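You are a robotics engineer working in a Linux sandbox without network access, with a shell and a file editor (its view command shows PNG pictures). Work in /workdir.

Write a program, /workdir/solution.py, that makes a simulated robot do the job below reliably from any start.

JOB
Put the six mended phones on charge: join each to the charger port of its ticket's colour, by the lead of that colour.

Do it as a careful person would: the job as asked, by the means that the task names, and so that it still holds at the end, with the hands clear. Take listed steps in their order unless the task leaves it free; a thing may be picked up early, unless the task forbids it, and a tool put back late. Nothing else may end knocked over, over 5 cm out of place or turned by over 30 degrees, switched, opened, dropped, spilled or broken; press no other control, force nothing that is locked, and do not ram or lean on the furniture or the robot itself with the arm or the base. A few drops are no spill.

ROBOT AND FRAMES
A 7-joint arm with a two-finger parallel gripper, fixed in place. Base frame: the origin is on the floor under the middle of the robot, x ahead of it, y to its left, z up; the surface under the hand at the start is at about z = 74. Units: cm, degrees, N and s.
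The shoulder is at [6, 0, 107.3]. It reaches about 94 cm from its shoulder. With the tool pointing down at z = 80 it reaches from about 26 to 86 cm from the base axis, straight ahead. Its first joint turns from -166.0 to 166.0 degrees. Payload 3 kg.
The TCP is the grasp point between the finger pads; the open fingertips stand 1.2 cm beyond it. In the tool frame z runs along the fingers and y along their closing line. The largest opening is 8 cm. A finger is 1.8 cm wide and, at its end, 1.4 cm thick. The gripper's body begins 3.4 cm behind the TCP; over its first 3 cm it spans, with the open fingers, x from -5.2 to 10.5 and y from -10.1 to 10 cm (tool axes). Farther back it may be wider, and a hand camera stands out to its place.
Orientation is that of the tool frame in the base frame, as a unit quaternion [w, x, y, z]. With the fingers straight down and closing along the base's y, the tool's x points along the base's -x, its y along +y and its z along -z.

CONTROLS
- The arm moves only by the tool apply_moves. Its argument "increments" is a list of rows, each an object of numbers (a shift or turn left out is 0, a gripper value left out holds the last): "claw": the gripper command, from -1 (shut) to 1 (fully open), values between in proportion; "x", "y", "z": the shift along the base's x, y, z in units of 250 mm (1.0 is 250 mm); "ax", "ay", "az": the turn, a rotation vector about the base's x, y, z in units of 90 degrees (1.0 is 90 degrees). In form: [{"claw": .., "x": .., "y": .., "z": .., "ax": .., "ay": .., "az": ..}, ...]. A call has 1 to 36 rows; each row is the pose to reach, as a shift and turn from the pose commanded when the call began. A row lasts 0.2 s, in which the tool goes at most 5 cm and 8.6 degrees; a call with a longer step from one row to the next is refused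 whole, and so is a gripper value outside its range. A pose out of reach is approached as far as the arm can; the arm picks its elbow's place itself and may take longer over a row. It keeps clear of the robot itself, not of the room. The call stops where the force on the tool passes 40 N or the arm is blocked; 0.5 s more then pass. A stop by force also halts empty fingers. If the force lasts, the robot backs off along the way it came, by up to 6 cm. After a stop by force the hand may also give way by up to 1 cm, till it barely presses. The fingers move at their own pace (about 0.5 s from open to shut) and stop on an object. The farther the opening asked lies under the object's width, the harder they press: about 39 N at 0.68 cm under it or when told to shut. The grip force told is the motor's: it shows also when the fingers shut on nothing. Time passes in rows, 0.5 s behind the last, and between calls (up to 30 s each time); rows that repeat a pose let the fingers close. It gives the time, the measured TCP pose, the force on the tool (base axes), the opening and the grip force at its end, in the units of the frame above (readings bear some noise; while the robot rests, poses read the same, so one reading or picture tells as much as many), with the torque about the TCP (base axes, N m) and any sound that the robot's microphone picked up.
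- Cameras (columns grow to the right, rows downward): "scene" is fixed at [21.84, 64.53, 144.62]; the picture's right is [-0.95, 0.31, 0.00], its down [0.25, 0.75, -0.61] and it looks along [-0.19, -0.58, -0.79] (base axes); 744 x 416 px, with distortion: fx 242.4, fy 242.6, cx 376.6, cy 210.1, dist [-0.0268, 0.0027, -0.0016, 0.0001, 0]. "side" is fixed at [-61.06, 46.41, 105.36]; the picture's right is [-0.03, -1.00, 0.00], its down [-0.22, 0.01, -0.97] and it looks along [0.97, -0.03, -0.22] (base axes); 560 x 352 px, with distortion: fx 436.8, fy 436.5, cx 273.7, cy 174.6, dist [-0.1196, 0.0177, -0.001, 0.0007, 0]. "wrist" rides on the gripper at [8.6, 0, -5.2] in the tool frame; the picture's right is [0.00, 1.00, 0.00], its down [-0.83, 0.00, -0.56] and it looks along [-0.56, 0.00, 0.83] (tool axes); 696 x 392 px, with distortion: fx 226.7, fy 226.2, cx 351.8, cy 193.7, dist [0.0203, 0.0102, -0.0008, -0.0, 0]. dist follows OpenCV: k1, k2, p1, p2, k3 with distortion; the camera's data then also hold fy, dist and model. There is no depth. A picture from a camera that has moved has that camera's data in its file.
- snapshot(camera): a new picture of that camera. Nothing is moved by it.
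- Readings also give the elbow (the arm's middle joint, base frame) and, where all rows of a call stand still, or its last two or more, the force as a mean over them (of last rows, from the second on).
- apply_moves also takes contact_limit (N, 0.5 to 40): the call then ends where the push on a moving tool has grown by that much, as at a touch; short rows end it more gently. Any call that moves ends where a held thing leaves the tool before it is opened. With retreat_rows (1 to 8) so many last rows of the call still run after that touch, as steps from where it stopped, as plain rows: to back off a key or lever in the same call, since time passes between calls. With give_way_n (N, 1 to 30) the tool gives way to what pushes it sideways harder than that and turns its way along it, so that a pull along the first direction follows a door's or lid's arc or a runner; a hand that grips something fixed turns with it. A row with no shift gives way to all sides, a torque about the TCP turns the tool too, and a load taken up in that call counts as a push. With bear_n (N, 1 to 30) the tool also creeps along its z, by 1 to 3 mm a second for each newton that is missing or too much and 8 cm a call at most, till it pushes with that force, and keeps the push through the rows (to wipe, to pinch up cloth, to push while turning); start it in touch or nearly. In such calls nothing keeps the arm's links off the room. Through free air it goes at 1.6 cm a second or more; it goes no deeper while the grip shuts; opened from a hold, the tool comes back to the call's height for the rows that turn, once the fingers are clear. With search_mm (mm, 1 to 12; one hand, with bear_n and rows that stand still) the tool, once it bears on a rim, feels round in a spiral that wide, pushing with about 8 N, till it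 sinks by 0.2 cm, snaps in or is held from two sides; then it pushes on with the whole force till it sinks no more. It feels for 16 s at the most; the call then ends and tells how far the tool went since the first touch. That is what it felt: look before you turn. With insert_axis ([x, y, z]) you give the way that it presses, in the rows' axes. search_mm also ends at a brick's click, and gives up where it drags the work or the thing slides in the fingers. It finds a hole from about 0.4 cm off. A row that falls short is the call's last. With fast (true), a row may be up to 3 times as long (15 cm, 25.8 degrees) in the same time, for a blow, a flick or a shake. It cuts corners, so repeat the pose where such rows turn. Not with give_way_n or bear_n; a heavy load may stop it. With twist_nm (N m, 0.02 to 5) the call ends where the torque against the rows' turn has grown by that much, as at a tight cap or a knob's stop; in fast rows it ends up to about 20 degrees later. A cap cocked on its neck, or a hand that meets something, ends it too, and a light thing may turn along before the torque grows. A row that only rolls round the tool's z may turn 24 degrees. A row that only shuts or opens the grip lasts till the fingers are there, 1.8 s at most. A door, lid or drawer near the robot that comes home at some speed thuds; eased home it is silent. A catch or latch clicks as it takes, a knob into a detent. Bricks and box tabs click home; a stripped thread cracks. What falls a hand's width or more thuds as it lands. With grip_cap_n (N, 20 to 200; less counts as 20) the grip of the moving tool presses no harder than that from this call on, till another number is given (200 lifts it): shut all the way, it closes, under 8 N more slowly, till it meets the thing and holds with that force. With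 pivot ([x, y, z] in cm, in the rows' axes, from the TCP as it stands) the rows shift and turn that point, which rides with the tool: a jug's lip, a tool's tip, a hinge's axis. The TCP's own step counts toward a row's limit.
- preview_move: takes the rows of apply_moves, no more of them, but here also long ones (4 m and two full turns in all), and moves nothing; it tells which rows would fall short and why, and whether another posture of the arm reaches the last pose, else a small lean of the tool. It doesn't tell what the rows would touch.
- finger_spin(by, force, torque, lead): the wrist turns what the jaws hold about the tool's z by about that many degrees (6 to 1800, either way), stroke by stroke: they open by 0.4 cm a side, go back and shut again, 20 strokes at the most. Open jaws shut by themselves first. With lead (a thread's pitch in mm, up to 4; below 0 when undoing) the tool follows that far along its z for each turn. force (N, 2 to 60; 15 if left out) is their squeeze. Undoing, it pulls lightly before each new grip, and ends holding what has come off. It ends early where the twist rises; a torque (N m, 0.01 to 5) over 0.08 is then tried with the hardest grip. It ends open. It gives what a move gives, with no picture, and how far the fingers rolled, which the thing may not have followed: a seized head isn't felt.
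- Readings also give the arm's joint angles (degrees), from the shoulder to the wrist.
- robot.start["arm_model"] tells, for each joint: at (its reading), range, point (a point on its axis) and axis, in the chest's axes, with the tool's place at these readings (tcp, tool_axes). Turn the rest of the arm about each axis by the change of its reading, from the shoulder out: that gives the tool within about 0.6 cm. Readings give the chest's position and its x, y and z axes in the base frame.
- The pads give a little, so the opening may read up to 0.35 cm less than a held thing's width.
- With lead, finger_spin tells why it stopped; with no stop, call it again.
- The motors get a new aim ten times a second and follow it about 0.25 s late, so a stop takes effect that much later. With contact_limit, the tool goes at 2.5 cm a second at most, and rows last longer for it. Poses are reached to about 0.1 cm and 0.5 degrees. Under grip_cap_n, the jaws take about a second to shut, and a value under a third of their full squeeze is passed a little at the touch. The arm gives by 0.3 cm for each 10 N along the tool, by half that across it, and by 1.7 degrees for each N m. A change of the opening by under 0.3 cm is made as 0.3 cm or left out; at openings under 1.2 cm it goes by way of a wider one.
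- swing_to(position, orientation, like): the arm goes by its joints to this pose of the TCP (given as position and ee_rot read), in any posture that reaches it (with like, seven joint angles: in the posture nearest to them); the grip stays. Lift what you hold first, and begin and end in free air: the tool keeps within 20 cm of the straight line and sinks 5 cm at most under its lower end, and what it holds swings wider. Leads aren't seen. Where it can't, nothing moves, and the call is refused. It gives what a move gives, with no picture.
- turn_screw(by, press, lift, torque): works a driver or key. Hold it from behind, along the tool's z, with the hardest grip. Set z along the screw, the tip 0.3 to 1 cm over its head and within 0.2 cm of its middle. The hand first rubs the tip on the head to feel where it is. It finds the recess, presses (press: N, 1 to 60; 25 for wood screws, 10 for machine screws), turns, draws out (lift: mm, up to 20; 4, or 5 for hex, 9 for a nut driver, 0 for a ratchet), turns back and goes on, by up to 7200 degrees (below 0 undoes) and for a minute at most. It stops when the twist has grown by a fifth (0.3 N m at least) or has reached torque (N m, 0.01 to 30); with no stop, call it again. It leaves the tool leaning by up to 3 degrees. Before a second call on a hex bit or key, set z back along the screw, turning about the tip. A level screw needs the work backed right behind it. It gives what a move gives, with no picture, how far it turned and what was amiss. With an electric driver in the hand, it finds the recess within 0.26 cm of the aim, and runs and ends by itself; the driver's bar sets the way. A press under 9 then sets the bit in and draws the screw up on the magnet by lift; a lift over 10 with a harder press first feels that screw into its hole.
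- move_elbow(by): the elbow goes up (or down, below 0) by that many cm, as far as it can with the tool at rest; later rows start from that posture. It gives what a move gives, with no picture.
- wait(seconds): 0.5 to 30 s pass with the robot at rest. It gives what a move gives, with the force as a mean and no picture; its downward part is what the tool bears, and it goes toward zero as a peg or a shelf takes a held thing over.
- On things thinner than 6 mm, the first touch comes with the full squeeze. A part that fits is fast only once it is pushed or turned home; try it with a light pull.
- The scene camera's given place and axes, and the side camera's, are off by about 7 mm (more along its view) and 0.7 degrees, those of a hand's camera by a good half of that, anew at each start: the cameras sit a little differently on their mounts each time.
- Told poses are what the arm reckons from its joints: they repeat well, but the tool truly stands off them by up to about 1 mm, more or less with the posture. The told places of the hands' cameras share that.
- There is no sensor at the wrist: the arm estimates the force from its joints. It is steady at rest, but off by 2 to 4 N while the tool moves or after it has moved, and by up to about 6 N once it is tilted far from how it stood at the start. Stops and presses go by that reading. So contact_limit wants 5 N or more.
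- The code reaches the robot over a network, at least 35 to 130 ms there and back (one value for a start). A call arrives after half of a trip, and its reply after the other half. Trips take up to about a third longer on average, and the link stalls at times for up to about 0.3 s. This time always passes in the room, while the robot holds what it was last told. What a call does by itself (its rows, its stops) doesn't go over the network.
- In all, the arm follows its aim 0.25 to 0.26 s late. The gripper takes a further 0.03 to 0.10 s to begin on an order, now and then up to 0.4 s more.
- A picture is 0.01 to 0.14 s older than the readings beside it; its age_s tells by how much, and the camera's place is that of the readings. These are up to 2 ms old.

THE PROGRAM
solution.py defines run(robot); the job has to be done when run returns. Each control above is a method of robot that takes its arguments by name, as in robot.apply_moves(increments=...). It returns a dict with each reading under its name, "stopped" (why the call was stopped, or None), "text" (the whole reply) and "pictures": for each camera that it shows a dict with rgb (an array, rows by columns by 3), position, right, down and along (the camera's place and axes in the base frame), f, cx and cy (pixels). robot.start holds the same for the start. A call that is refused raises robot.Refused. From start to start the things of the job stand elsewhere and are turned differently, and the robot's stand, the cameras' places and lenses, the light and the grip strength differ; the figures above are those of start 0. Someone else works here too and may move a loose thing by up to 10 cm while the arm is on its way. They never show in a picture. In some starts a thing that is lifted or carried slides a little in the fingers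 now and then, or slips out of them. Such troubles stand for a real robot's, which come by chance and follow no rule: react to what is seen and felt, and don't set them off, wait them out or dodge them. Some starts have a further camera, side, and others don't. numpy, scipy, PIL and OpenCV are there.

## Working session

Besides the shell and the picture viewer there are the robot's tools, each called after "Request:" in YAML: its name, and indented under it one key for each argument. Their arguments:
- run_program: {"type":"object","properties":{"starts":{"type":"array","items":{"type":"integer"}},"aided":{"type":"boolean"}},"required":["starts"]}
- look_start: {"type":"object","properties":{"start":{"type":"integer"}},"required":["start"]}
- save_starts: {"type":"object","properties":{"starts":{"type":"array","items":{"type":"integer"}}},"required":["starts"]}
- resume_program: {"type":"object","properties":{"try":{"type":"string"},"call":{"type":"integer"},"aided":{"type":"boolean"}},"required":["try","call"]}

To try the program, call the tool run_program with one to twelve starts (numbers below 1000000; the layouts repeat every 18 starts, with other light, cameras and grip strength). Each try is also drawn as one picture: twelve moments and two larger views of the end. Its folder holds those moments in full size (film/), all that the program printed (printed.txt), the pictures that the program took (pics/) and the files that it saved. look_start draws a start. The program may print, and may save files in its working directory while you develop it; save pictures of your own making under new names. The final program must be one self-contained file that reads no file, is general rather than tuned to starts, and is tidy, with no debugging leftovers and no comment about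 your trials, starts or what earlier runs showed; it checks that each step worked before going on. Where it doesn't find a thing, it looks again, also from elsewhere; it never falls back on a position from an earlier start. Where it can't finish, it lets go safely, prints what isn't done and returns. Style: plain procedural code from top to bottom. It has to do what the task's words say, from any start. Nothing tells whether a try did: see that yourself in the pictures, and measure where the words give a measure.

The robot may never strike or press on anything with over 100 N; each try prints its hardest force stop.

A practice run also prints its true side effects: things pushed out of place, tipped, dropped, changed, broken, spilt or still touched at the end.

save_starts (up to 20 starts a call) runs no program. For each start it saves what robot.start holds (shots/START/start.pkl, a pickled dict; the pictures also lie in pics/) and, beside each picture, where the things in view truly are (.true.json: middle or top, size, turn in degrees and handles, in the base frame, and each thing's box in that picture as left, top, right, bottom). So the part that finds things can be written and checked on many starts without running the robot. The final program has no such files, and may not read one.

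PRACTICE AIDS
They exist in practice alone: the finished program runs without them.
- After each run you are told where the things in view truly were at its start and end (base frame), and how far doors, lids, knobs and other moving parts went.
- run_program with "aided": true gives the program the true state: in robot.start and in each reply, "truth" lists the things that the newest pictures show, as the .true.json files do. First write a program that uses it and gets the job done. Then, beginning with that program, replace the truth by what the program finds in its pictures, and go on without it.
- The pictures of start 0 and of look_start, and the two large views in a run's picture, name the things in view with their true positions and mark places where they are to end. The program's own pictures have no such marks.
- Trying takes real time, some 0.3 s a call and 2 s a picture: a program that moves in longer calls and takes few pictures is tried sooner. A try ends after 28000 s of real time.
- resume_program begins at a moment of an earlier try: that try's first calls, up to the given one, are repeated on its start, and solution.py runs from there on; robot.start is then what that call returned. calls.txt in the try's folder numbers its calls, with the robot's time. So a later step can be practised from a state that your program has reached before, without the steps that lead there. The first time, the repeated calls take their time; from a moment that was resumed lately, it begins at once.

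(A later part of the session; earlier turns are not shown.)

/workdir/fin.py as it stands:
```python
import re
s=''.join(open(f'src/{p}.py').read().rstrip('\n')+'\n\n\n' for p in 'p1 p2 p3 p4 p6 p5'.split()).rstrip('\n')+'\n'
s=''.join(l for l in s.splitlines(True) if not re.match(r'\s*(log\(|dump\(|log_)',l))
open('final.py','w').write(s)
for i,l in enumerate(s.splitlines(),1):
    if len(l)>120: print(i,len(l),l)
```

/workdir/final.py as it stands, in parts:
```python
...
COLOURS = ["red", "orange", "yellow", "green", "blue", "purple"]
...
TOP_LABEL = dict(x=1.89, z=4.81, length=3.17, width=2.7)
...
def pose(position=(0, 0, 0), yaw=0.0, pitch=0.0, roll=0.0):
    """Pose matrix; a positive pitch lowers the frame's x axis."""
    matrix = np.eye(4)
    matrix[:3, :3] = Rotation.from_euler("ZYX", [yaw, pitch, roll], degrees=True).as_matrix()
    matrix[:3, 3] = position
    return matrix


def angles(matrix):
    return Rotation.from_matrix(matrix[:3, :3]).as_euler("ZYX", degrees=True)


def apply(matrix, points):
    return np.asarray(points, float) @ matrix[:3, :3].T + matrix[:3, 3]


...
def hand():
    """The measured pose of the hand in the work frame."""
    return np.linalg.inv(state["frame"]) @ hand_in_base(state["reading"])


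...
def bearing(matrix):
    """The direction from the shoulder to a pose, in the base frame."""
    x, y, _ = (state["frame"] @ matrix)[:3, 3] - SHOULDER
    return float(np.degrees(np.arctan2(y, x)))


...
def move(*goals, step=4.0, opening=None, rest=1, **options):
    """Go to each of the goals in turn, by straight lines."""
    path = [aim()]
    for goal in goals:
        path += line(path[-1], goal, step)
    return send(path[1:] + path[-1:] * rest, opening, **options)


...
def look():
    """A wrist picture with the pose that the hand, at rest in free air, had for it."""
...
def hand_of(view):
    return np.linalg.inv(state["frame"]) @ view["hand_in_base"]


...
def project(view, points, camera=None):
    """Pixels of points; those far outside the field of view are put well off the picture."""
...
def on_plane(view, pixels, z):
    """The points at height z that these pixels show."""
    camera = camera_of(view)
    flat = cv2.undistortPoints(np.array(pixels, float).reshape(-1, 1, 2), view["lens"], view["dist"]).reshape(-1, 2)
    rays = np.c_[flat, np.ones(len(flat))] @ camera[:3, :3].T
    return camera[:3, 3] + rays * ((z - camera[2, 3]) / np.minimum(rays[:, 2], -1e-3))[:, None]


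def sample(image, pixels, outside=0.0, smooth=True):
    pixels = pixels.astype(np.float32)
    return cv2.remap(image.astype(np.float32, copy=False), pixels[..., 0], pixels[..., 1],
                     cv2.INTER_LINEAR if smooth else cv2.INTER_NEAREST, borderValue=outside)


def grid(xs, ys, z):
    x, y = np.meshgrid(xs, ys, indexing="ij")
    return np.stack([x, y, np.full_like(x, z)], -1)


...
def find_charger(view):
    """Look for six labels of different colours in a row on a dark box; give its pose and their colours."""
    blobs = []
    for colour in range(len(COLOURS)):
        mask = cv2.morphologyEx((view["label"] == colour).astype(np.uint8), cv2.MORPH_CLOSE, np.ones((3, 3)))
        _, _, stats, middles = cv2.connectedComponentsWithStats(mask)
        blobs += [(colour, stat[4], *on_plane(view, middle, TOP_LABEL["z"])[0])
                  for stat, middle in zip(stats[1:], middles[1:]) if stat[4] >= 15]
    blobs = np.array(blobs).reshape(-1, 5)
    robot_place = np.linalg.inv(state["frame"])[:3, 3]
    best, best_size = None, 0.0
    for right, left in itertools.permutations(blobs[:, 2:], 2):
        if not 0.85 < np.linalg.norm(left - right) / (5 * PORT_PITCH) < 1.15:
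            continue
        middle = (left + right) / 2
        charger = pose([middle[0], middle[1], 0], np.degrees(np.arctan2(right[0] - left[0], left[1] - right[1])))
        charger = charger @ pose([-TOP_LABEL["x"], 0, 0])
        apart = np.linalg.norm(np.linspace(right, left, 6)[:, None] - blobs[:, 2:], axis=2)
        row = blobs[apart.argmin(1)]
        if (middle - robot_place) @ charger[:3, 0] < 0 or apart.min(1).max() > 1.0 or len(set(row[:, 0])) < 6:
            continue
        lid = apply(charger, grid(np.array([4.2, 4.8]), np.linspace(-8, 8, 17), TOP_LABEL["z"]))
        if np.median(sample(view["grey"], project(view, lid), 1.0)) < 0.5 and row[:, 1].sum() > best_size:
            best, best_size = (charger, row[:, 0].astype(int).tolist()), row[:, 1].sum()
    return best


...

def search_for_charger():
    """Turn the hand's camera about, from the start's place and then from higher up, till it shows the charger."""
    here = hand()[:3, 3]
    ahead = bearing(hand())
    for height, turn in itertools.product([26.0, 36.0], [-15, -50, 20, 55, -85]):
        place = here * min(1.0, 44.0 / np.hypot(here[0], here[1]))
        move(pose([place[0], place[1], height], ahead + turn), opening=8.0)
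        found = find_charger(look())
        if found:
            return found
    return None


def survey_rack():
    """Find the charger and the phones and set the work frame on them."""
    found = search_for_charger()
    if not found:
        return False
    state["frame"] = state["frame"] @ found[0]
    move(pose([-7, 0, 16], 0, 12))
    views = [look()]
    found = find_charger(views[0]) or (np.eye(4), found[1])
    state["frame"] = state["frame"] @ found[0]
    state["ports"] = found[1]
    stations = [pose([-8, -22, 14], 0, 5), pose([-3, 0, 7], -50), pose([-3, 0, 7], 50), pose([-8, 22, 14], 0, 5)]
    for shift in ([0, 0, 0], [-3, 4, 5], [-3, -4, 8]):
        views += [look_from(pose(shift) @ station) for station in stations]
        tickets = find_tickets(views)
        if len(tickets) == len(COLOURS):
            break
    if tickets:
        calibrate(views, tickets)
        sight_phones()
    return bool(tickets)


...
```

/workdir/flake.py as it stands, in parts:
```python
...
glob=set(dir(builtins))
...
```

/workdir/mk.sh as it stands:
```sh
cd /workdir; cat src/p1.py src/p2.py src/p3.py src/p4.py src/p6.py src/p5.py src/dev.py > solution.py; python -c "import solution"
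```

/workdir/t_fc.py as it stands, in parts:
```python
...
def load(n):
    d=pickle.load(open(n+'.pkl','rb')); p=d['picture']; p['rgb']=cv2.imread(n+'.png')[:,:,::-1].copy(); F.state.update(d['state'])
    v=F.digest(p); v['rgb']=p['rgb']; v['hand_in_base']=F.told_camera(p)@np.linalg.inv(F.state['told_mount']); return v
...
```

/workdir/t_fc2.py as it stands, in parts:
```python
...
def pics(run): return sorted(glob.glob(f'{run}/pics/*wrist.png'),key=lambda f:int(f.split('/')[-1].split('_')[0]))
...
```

View /workdir/v/a.png

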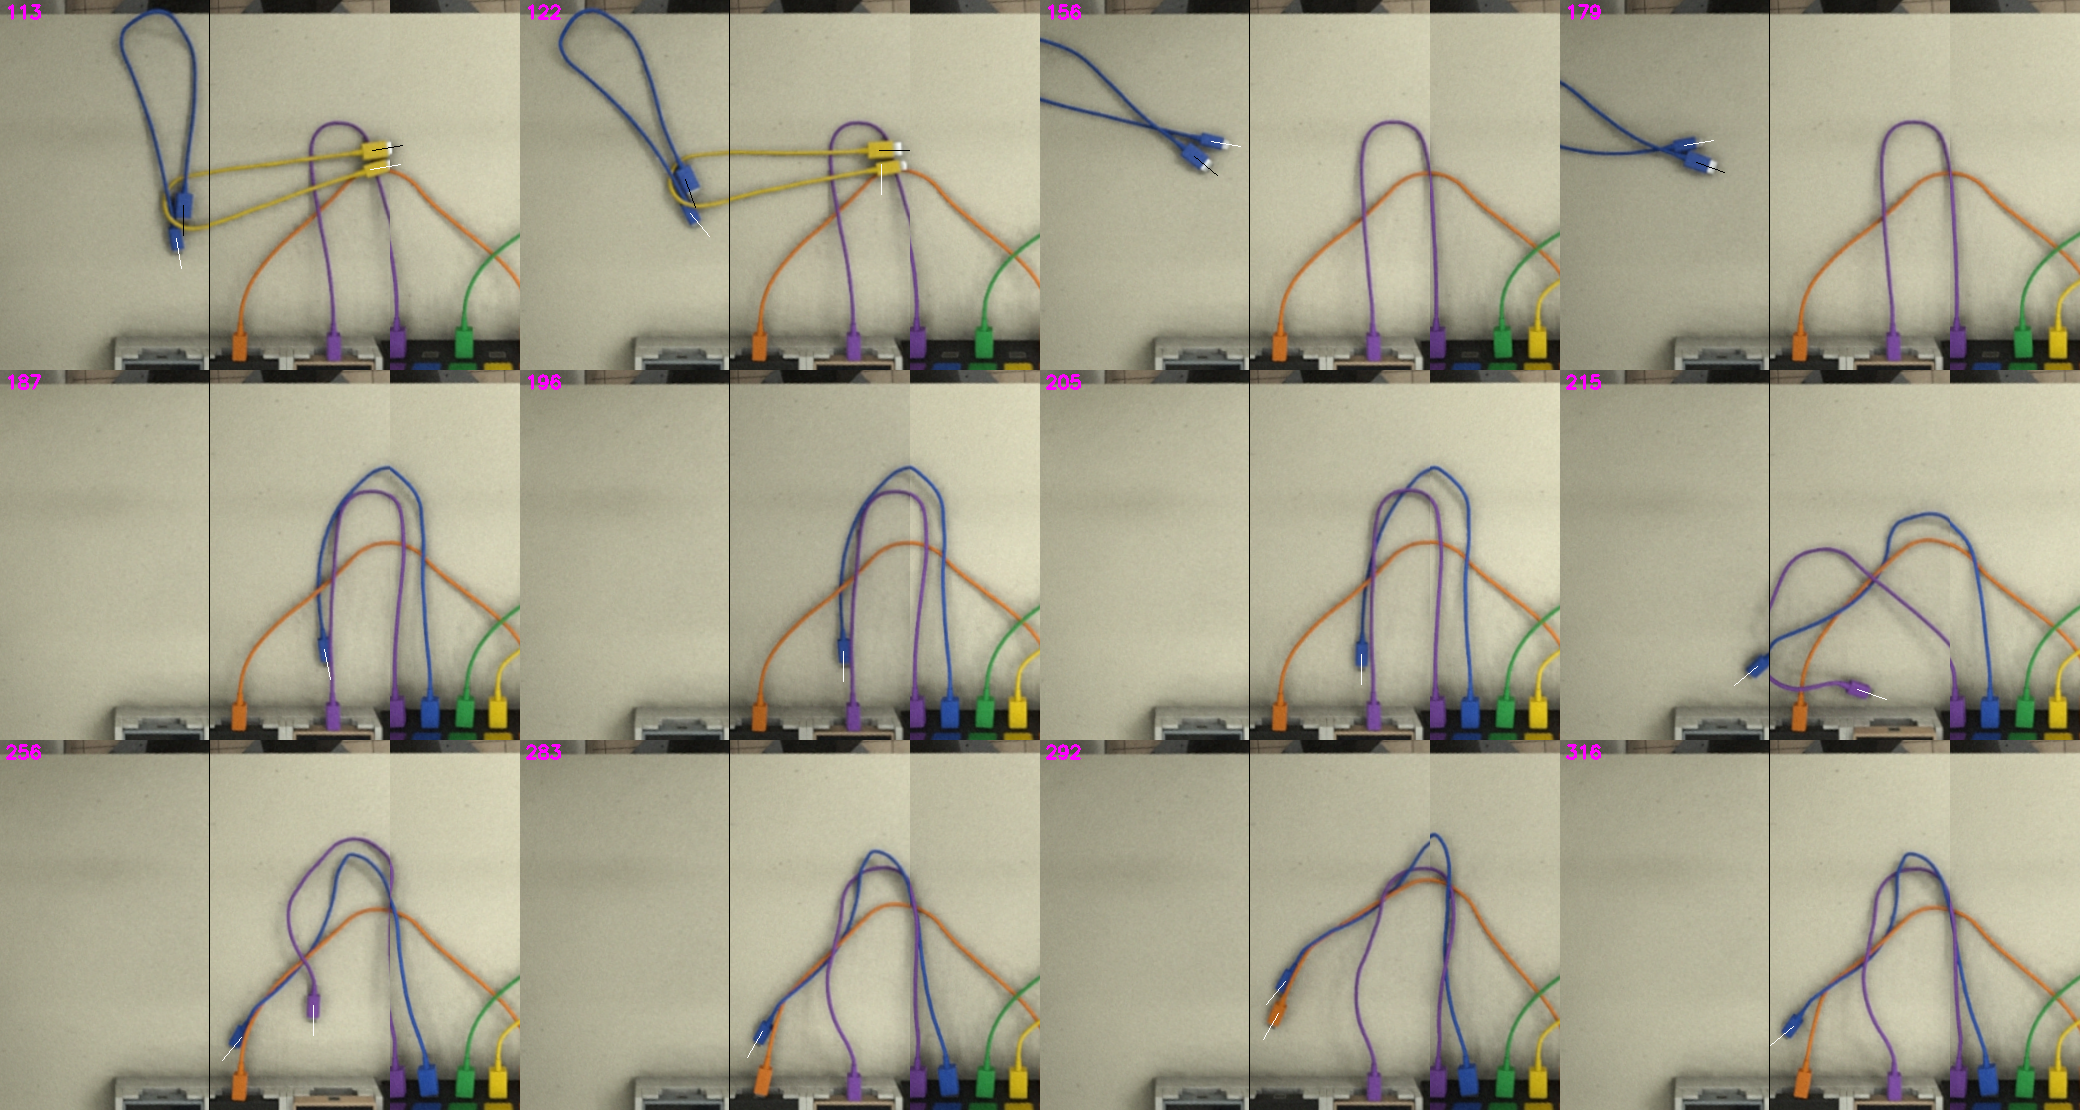

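```bash
cd /workdir && python - <<'E'
s=open('src/p2.py').read()
old=s[s.index('        lid = apply(charger, grid(np.array([4.2'):s.index('            best, best_size = (charger')]
new='''        lid = apply(charger, grid(np.arange(4.2, 7.0, 0.6), np.linspace(-8, 8, 17), TOP_LABEL["z"]))
        if np.median(sample(view["grey"], project(view, lid), 1.0), 1).min() < 0.6 and row[:, 1].sum() > best_size:
'''
s=s.replace(old,new)
old=s[s.index('def search_for_charger'):s.index('def survey_rack')]
new='''def search_for_charger():
    """Turn the hand's camera about till it shows the charger, each round nearer to the colours that it has seen."""
    place = hand()[:3, 3]
    for height in (26.0, 36.0, 31.0, 40.0):
        place = place * min(1.0, 44.0 / np.hypot(place[0], place[1]))
        coloured = [place]
        for turn in (-15, 20, -50, 55, -85):
            move(pose([place[0], place[1], height], bearing(pose(place)) + turn), opening=8.0)
            view = look()
            found = find_charger(view)
            if found:
                return found
            pixels = np.argwhere(view["label"] >= COLOURS.index("green"))[:, ::-1]
            coloured += list(on_plane(view, pixels, 0.0)) if len(pixels) else []
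        place = np.median(coloured, 0)
    return None


'''
s=s.replace(old,new)
open('src/p2.py','w').write(s)
E
python fin.py; python flake.py final.py | head -2; cat > t_fc3.py <<'E'
from t_fc2 import *
for run in sorted(glob.glob('runs/04[259]_*')):
    out=[]; col=[]
    for f in pics(run)[1:11]:
        v=view(f)
        if hand_of(v)[2,3]<25: break
        c=F.find_charger(v); out.append('-' if not c else f"{c[0][0,3]:.0f},{c[0][1,3]:.0f},{angles(c[0])[0]:.0f}")
        px=np.argwhere(v['label']>=3)[:,::-1]
        if len(px): col+=list(on_plane(v,px,0.))
        h=hand_of(v)
    print(run[9:],h[:2,3].round(),'->',np.median(col,0)[:2].round(),' '.join(out))
E
python t_fc3.py
```

```text
unused globals ['run']
move UNDEFINED {'rest', 'step', 'opening'}
start3007 [39. 13.] -> [46. 51.] - - - 39,53,46
start3028 [40. 19.] -> [39. 58.] - - 32,60,41 33,61,45
start3049 [-10.  43.] -> [40. 77.] - - - - - 32,60,44
start3070 [24. 32.] -> [64. 64.] 53,53,45
start3091 [38. 23.] -> [45. 59.] 39,52,45
start3112 [16. 34.] -> [41. 66.] 32,60,45
start3134 [18. 40.] -> [37. 60.] 29,57,45
start3155 [29. 33.] -> [34. 53.] 32,54,46
start3176 [-13.  42.] -> [34. 81.] - - - - - 32,60,45
start3197 [32. 30.] -> [40. 57.] 42,57,48
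start3218 [38. 15.] -> [48. 62.] - - - 39,58,46 - 39,60,45
start3239 [ 1. 38.] -> [43. 56.] 42,50,45
start4012 [ 9. 43.] -> [39. 55.] 32,59,45
start4016 [ 5. 44.] -> [38. 63.] 29,57,45
start4032 [40. 17.] -> [49. 57.] - - 36,57,42 36,57,45
start4053 [39. 20.] -> [44. 55.] - - 35,56,38
start4074 [-1. 44.] -> [38. 56.] 33,54,45
start4095 [36. 25.] -> [39. 60.] 32,53,45
start4116 [33. 29.] -> [60. 12.] - - - - - 57,-1,0
start4137 [-8. 40.] -> [36. 68.] - - - - - 35,57,45
start4147 [ 3. 41.] -> [43. 70.] - 33,60,46
start4166 [-4. 44.] -> [40. 64.] 33,60,46 - - - - 33,60,45
start4180 [40. 18.] -> [40. 63.] - - 32,62,43 32,62,45
start4205 [ 5. 39.] -> [42. 66.] 41,56,45 41,57,45 - - - 41,56,45
start5004 [39. 11.] -> [48. 57.] - - 36,56,46
start5015 [43.  9.] -> [51. 54.] - - 43,55,45 43,54,45 - - - 43,55,45
start5023 [ 9. 43.] -> [44. 57.] 39,52,49
start5033 [20. 32.] -> [53. 63.] 44,58,45 - - 43,58,45
start5042 [-2. 41.] -> [38. 63.] 30,57,45 - - - 29,57,45
start5061 [13. 39.] -> [42. 54.] 35,55,39
start5080 [21. 36.] -> [41. 64.] 32,60,45
start5099 [34. 28.] -> [36. 59.] 33,54,45
start5118 [32. 30.] -> [39. 54.] 33,53,45
start5138 [35. 27.] -> [40. 66.] 32,60,45
start5157 [37. 24.] -> [40. 62.] 33,55,44
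start5176 [42.  1.] -> [64. 57.] - - 54,55,44 55,55,44 - - - 54,55,45 55,55,43 -
```

Request:
save_starts:
  starts: [6000,6001,6002,6003,6004,6005,6006,6007,6008,6009,6010,6011,6012,6013,6014,6015,6016,6017,6018,6019]

```text
shots/6000: start.pkl, pics/000_scene.true.json, pics/000_wrist.true.json, pics/000_side.true.json
shots/6001: start.pkl, pics/000_scene.true.json, pics/000_wrist.true.json, pics/000_side.true.json
shots/6002: start.pkl, pics/000_scene.true.json, pics/000_wrist.true.json, pics/000_side.true.json
shots/6003: start.pkl, pics/000_scene.true.json, pics/000_wrist.true.json, pics/000_side.true.json
shots/6004: start.pkl, pics/000_scene.true.json, pics/000_wrist.true.json, pics/000_side.true.json
shots/6005: start.pkl, pics/000_scene.true.json, pics/000_wrist.true.json, pics/000_side.true.json
shots/6006: start.pkl, pics/000_scene.true.json, pics/000_wrist.true.json, pics/000_side.true.json
shots/6007: start.pkl, pics/000_scene.true.json, pics/000_wrist.true.json, pics/000_side.true.json
shots/6008: start.pkl, pics/000_scene.true.json, pics/000_wrist.true.json, pics/000_side.true.json
shots/6009: start.pkl, pics/000_scene.true.json, pics/000_wrist.true.json, pics/000_side.true.json
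shots/6010: start.pkl, pics/000_scene.true.json, pics/000_wrist.true.json, pics/000_side.true.json
shots/6011: start.pkl, pics/000_scene.true.json, pics/000_wrist.true.json, pics/000_side.true.json
shots/6012: start.pkl, pics/000_scene.true.json, pics/000_wrist.true.json, pics/000_side.true.json
shots/6013: start.pkl, pics/000_scene.true.json, pics/000_wrist.true.json, pics/000_side.true.json
shots/6014: start.pkl, pics/000_scene.true.json, pics/000_wrist.true.json, pics/000_side.true.json
shots/6015: start.pkl, pics/000_scene.true.json, pics/000_wrist.true.json, pics/000_side.true.json
shots/6016: start.pkl, pics/000_scene.true.json, pics/000_wrist.true.json, pics/000_side.true.json
shots/6017: start.pkl, pics/000_scene.true.json, pics/000_wrist.true.json, pics/000_side.true.json
shots/6018: start.pkl, pics/000_scene.true.json, pics/000_wrist.true.json, pics/000_side.true.json
shots/6019: start.pkl, pics/000_scene.true.json, pics/000_wrist.true.json, pics/000_side.true.json
```

Request:
save_starts:
  starts: [6020,6021,6022,6023,6024,6025,6026,6027,6028,6029,6030,6031,6032,6033,6034,6035,6036,6037,6038,6039]

```text
shots/6020: start.pkl, pics/000_scene.true.json, pics/000_wrist.true.json, pics/000_side.true.json
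shots/6021: start.pkl, pics/000_scene.true.json, pics/000_wrist.true.json, pics/000_side.true.json
shots/6022: start.pkl, pics/000_scene.true.json, pics/000_wrist.true.json, pics/000_side.true.json
shots/6023: start.pkl, pics/000_scene.true.json, pics/000_wrist.true.json, pics/000_side.true.json
shots/6024: start.pkl, pics/000_scene.true.json, pics/000_wrist.true.json, pics/000_side.true.json
shots/6025: start.pkl, pics/000_scene.true.json, pics/000_wrist.true.json, pics/000_side.true.json
shots/6026: start.pkl, pics/000_scene.true.json, pics/000_wrist.true.json, pics/000_side.true.json
shots/6027: start.pkl, pics/000_scene.true.json, pics/000_wrist.true.json, pics/000_side.true.json
shots/6028: start.pkl, pics/000_scene.true.json, pics/000_wrist.true.json, pics/000_side.true.json
shots/6029: start.pkl, pics/000_scene.true.json, pics/000_wrist.true.json, pics/000_side.true.json
shots/6030: start.pkl, pics/000_scene.true.json, pics/000_wrist.true.json, pics/000_side.true.json
shots/6031: start.pkl, pics/000_scene.true.json, pics/000_wrist.true.json, pics/000_side.true.json
shots/6032: start.pkl, pics/000_scene.true.json, pics/000_wrist.true.json, pics/000_side.true.json
shots/6033: start.pkl, pics/000_scene.true.json, pics/000_wrist.true.json, pics/000_side.true.json
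shots/6034: start.pkl, pics/000_scene.true.json, pics/000_wrist.true.json, pics/000_side.true.json
shots/6035: start.pkl, pics/000_scene.true.json, pics/000_wrist.true.json, pics/000_side.true.json
shots/6036: start.pkl, pics/000_scene.true.json, pics/000_wrist.true.json, pics/000_side.true.json
shots/6037: start.pkl, pics/000_scene.true.json, pics/000_wrist.true.json, pics/000_side.true.json
shots/6038: start.pkl, pics/000_scene.true.json, pics/000_wrist.true.json, pics/000_side.true.json
shots/6039: start.pkl, pics/000_scene.true.json, pics/000_wrist.true.json, pics/000_side.true.json
```

Request:
save_starts:
  starts: [6040,6041,6042,6043,6044,6045,6046,6047,6048,6049,6050,6051,6052,6053,6054,6055,6056,6057,6058,6059]

```text
shots/6040: start.pkl, pics/000_scene.true.json, pics/000_wrist.true.json, pics/000_side.true.json
shots/6041: start.pkl, pics/000_scene.true.json, pics/000_wrist.true.json, pics/000_side.true.json
shots/6042: start.pkl, pics/000_scene.true.json, pics/000_wrist.true.json, pics/000_side.true.json
shots/6043: start.pkl, pics/000_scene.true.json, pics/000_wrist.true.json, pics/000_side.true.json
shots/6044: start.pkl, pics/000_scene.true.json, pics/000_wrist.true.json, pics/000_side.true.json
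shots/6045: start.pkl, pics/000_scene.true.json, pics/000_wrist.true.json, pics/000_side.true.json
shots/6046: start.pkl, pics/000_scene.true.json, pics/000_wrist.true.json, pics/000_side.true.json
shots/6047: start.pkl, pics/000_scene.true.json, pics/000_wrist.true.json, pics/000_side.true.json
shots/6048: start.pkl, pics/000_scene.true.json, pics/000_wrist.true.json, pics/000_side.true.json
shots/6049: start.pkl, pics/000_scene.true.json, pics/000_wrist.true.json, pics/000_side.true.json
shots/6050: start.pkl, pics/000_scene.true.json, pics/000_wrist.true.json, pics/000_side.true.json
shots/6051: start.pkl, pics/000_scene.true.json, pics/000_wrist.true.json, pics/000_side.true.json
shots/6052: start.pkl, pics/000_scene.true.json, pics/000_wrist.true.json, pics/000_side.true.json
shots/6053: start.pkl, pics/000_scene.true.json, pics/000_wrist.true.json, pics/000_side.true.json
shots/6054: start.pkl, pics/000_scene.true.json, pics/000_wrist.true.json, pics/000_side.true.json
shots/6055: start.pkl, pics/000_scene.true.json, pics/000_wrist.true.json, pics/000_side.true.json
shots/6056: start.pkl, pics/000_scene.true.json, pics/000_wrist.true.json, pics/000_side.true.json
shots/6057: start.pkl, pics/000_scene.true.json, pics/000_wrist.true.json, pics/000_side.true.json
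shots/6058: start.pkl, pics/000_scene.true.json, pics/000_wrist.true.json, pics/000_side.true.json
shots/6059: start.pkl, pics/000_scene.true.json, pics/000_wrist.true.json, pics/000_side.true.json
```

Request:
save_starts:
  starts: [6060,6061,6062,6063,6064,6065,6066,6067,6068,6069,6070,6071,6072,6073,6074,6075,6076,6077,6078,6079]

```text
shots/6060: start.pkl, pics/000_scene.true.json, pics/000_wrist.true.json, pics/000_side.true.json
shots/6061: start.pkl, pics/000_scene.true.json, pics/000_wrist.true.json, pics/000_side.true.json
shots/6062: start.pkl, pics/000_scene.true.json, pics/000_wrist.true.json, pics/000_side.true.json
shots/6063: start.pkl, pics/000_scene.true.json, pics/000_wrist.true.json, pics/000_side.true.json
shots/6064: start.pkl, pics/000_scene.true.json, pics/000_wrist.true.json, pics/000_side.true.json
shots/6065: start.pkl, pics/000_scene.true.json, pics/000_wrist.true.json, pics/000_side.true.json
shots/6066: start.pkl, pics/000_scene.true.json, pics/000_wrist.true.json, pics/000_side.true.json
shots/6067: start.pkl, pics/000_scene.true.json, pics/000_wrist.true.json, pics/000_side.true.json
shots/6068: start.pkl, pics/000_scene.true.json, pics/000_wrist.true.json, pics/000_side.true.json
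shots/6069: start.pkl, pics/000_scene.true.json, pics/000_wrist.true.json, pics/000_side.true.json
shots/6070: start.pkl, pics/000_scene.true.json, pics/000_wrist.true.json, pics/000_side.true.json
shots/6071: start.pkl, pics/000_scene.true.json, pics/000_wrist.true.json, pics/000_side.true.json
shots/6072: start.pkl, pics/000_scene.true.json, pics/000_wrist.true.json, pics/000_side.true.json
shots/6073: start.pkl, pics/000_scene.true.json, pics/000_wrist.true.json, pics/000_side.true.json
shots/6074: start.pkl, pics/000_scene.true.json, pics/000_wrist.true.json, pics/000_side.true.json
shots/6075: start.pkl, pics/000_scene.true.json, pics/000_wrist.true.json, pics/000_side.true.json
shots/6076: start.pkl, pics/000_scene.true.json, pics/000_wrist.true.json, pics/000_side.true.json
shots/6077: start.pkl, pics/000_scene.true.json, pics/000_wrist.true.json, pics/000_side.true.json
shots/6078: start.pkl, pics/000_scene.true.json, pics/000_wrist.true.json, pics/000_side.true.json
shots/6079: start.pkl, pics/000_scene.true.json, pics/000_wrist.true.json, pics/000_side.true.json
```

Request:
save_starts:
  starts: [6080,6081,6082,6083,6084,6085,6086,6087,6088,6089,6090,6091,6092,6093,6094,6095,6096,6097,6098,6099]

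```text
shots/6080: start.pkl, pics/000_scene.true.json, pics/000_wrist.true.json, pics/000_side.true.json
shots/6081: start.pkl, pics/000_scene.true.json, pics/000_wrist.true.json, pics/000_side.true.json
shots/6082: start.pkl, pics/000_scene.true.json, pics/000_wrist.true.json, pics/000_side.true.json
shots/6083: start.pkl, pics/000_scene.true.json, pics/000_wrist.true.json, pics/000_side.true.json
shots/6084: start.pkl, pics/000_scene.true.json, pics/000_wrist.true.json, pics/000_side.true.json
shots/6085: start.pkl, pics/000_scene.true.json, pics/000_wrist.true.json, pics/000_side.true.json
shots/6086: start.pkl, pics/000_scene.true.json, pics/000_wrist.true.json, pics/000_side.true.json
shots/6087: start.pkl, pics/000_scene.true.json, pics/000_wrist.true.json, pics/000_side.true.json
shots/6088: start.pkl, pics/000_scene.true.json, pics/000_wrist.true.json, pics/000_side.true.json
shots/6089: start.pkl, pics/000_scene.true.json, pics/000_wrist.true.json, pics/000_side.true.json
shots/6090: start.pkl, pics/000_scene.true.json, pics/000_wrist.true.json, pics/000_side.true.json
shots/6091: start.pkl, pics/000_scene.true.json, pics/000_wrist.true.json, pics/000_side.true.json
shots/6092: start.pkl, pics/000_scene.true.json, pics/000_wrist.true.json, pics/000_side.true.json
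shots/6093: start.pkl, pics/000_scene.true.json, pics/000_wrist.true.json, pics/000_side.true.json
shots/6094: start.pkl, pics/000_scene.true.json, pics/000_wrist.true.json, pics/000_side.true.json
shots/6095: start.pkl, pics/000_scene.true.json, pics/000_wrist.true.json, pics/000_side.true.json
shots/6096: start.pkl, pics/000_scene.true.json, pics/000_wrist.true.json, pics/000_side.true.json
shots/6097: start.pkl, pics/000_scene.true.json, pics/000_wrist.true.json, pics/000_side.true.json
shots/6098: start.pkl, pics/000_scene.true.json, pics/000_wrist.true.json, pics/000_side.true.json
shots/6099: start.pkl, pics/000_scene.true.json, pics/000_wrist.true.json, pics/000_side.true.json
```

```bash
cd /workdir && cat > t_st.py <<'E'
import glob,pickle,numpy as np,cv2,json
import final as F
def stats(rgb):
    g=cv2.cvtColor(rgb,cv2.COLOR_RGB2GRAY).astype(np.float32)
    a=np.hypot(*np.gradient(cv2.GaussianBlur(g,(0,0),0.6)))[240:380]; b=np.hypot(*np.gradient(cv2.GaussianBlur(g,(0,0),2.5)))[240:380]
    sharp=np.percentile(a,99.5)/np.percentile(b,99.5)
    noise=np.median(np.abs(g-cv2.GaussianBlur(g,(0,0),1.5)))
    fing=np.median(rgb[385:391,250:450].reshape(-1,3),0)
    return sharp,noise,np.percentile(g,90),fing[0]/fing[2]
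rows=[]
for d in sorted(glob.glob('shots/60??')):
    s=pickle.load(open(d+'/start.pkl','rb')); p=s['pictures']['wrist']; x,y,z=s['position']
    rows.append((int(d[6:]),np.degrees(np.arctan2(y,x-6)),np.hypot(x,y),z,*stats(p['rgb']),p['f']))
old=[]
for d in sorted(glob.glob('runs/04[259]_*')):
    f=sorted(glob.glob(d+'/pics/*wrist.png'),key=lambda f:int(f.split('/')[-1].split('_')[0]))[0]
    old.append(stats(cv2.imread(f)[:,:,::-1].copy()))
R=np.array(rows); O=np.array(old)
print('tried ranges',O.min(0).round(2),O.max(0).round(2),'5176',O[-1].round(2))
for k,n in enumerate(['bearing','radius','z','sharp','noise','bright','cast','f'],1):
    o=R[R[:,k].argsort()]; print(n,[(int(r[0]),int(r[0])%18,round(r[k],2).item()) for r in [*o[:3],*o[-3:]]])
E
python t_st.py
```

```text
tried ranges [  2.08   0.55 153.     0.98] [  3.33   1.9  233.     1.29] 5176 [  2.08   0.98 180.     1.06]
bearing [(6042, 12, -37.28), (6078, 12, -24.03), (6096, 12, -20.43), (6081, 15, 109.88), (6053, 5, 110.16), (6089, 5, 110.17)]
radius [(6015, 3, 37.32), (6032, 2, 37.83), (6043, 13, 38.04), (6023, 11, 55.99), (6087, 3, 56.03), (6050, 2, 56.05)]
z [(6047, 17, 99.27), (6065, 17, 99.45), (6064, 16, 99.66), (6016, 4, 110.11), (6090, 6, 110.12), (6059, 11, 110.24)]
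sharp [(6039, 9, 2.03), (6017, 5, 2.04), (6003, 9, 2.05), (6070, 4, 3.22), (6071, 5, 3.23), (6015, 3, 3.47)]
noise [(6079, 13, 0.58), (6083, 17, 0.62), (6041, 11, 0.65), (6002, 8, 1.89), (6076, 10, 1.92), (6032, 2, 1.94)]
bright [(6077, 11, 145.0), (6061, 13, 150.0), (6026, 14, 153.0), (6073, 7, 240.0), (6096, 12, 241.0), (6001, 7, 244.0)]
cast [(6091, 7, 0.94), (6018, 6, 0.95), (6030, 0, 0.96), (6052, 4, 1.3), (6092, 8, 1.3), (6005, 11, 1.31)]
f [(6000, 6, 226.7), (6001, 7, 226.7), (6002, 8, 226.7), (6097, 13, 226.7), (6098, 14, 226.7), (6099, 15, 226.7)]
```

```bash
cd /workdir && sh mk.sh && cp -r src old/src_050
```

```text
(no output)
```

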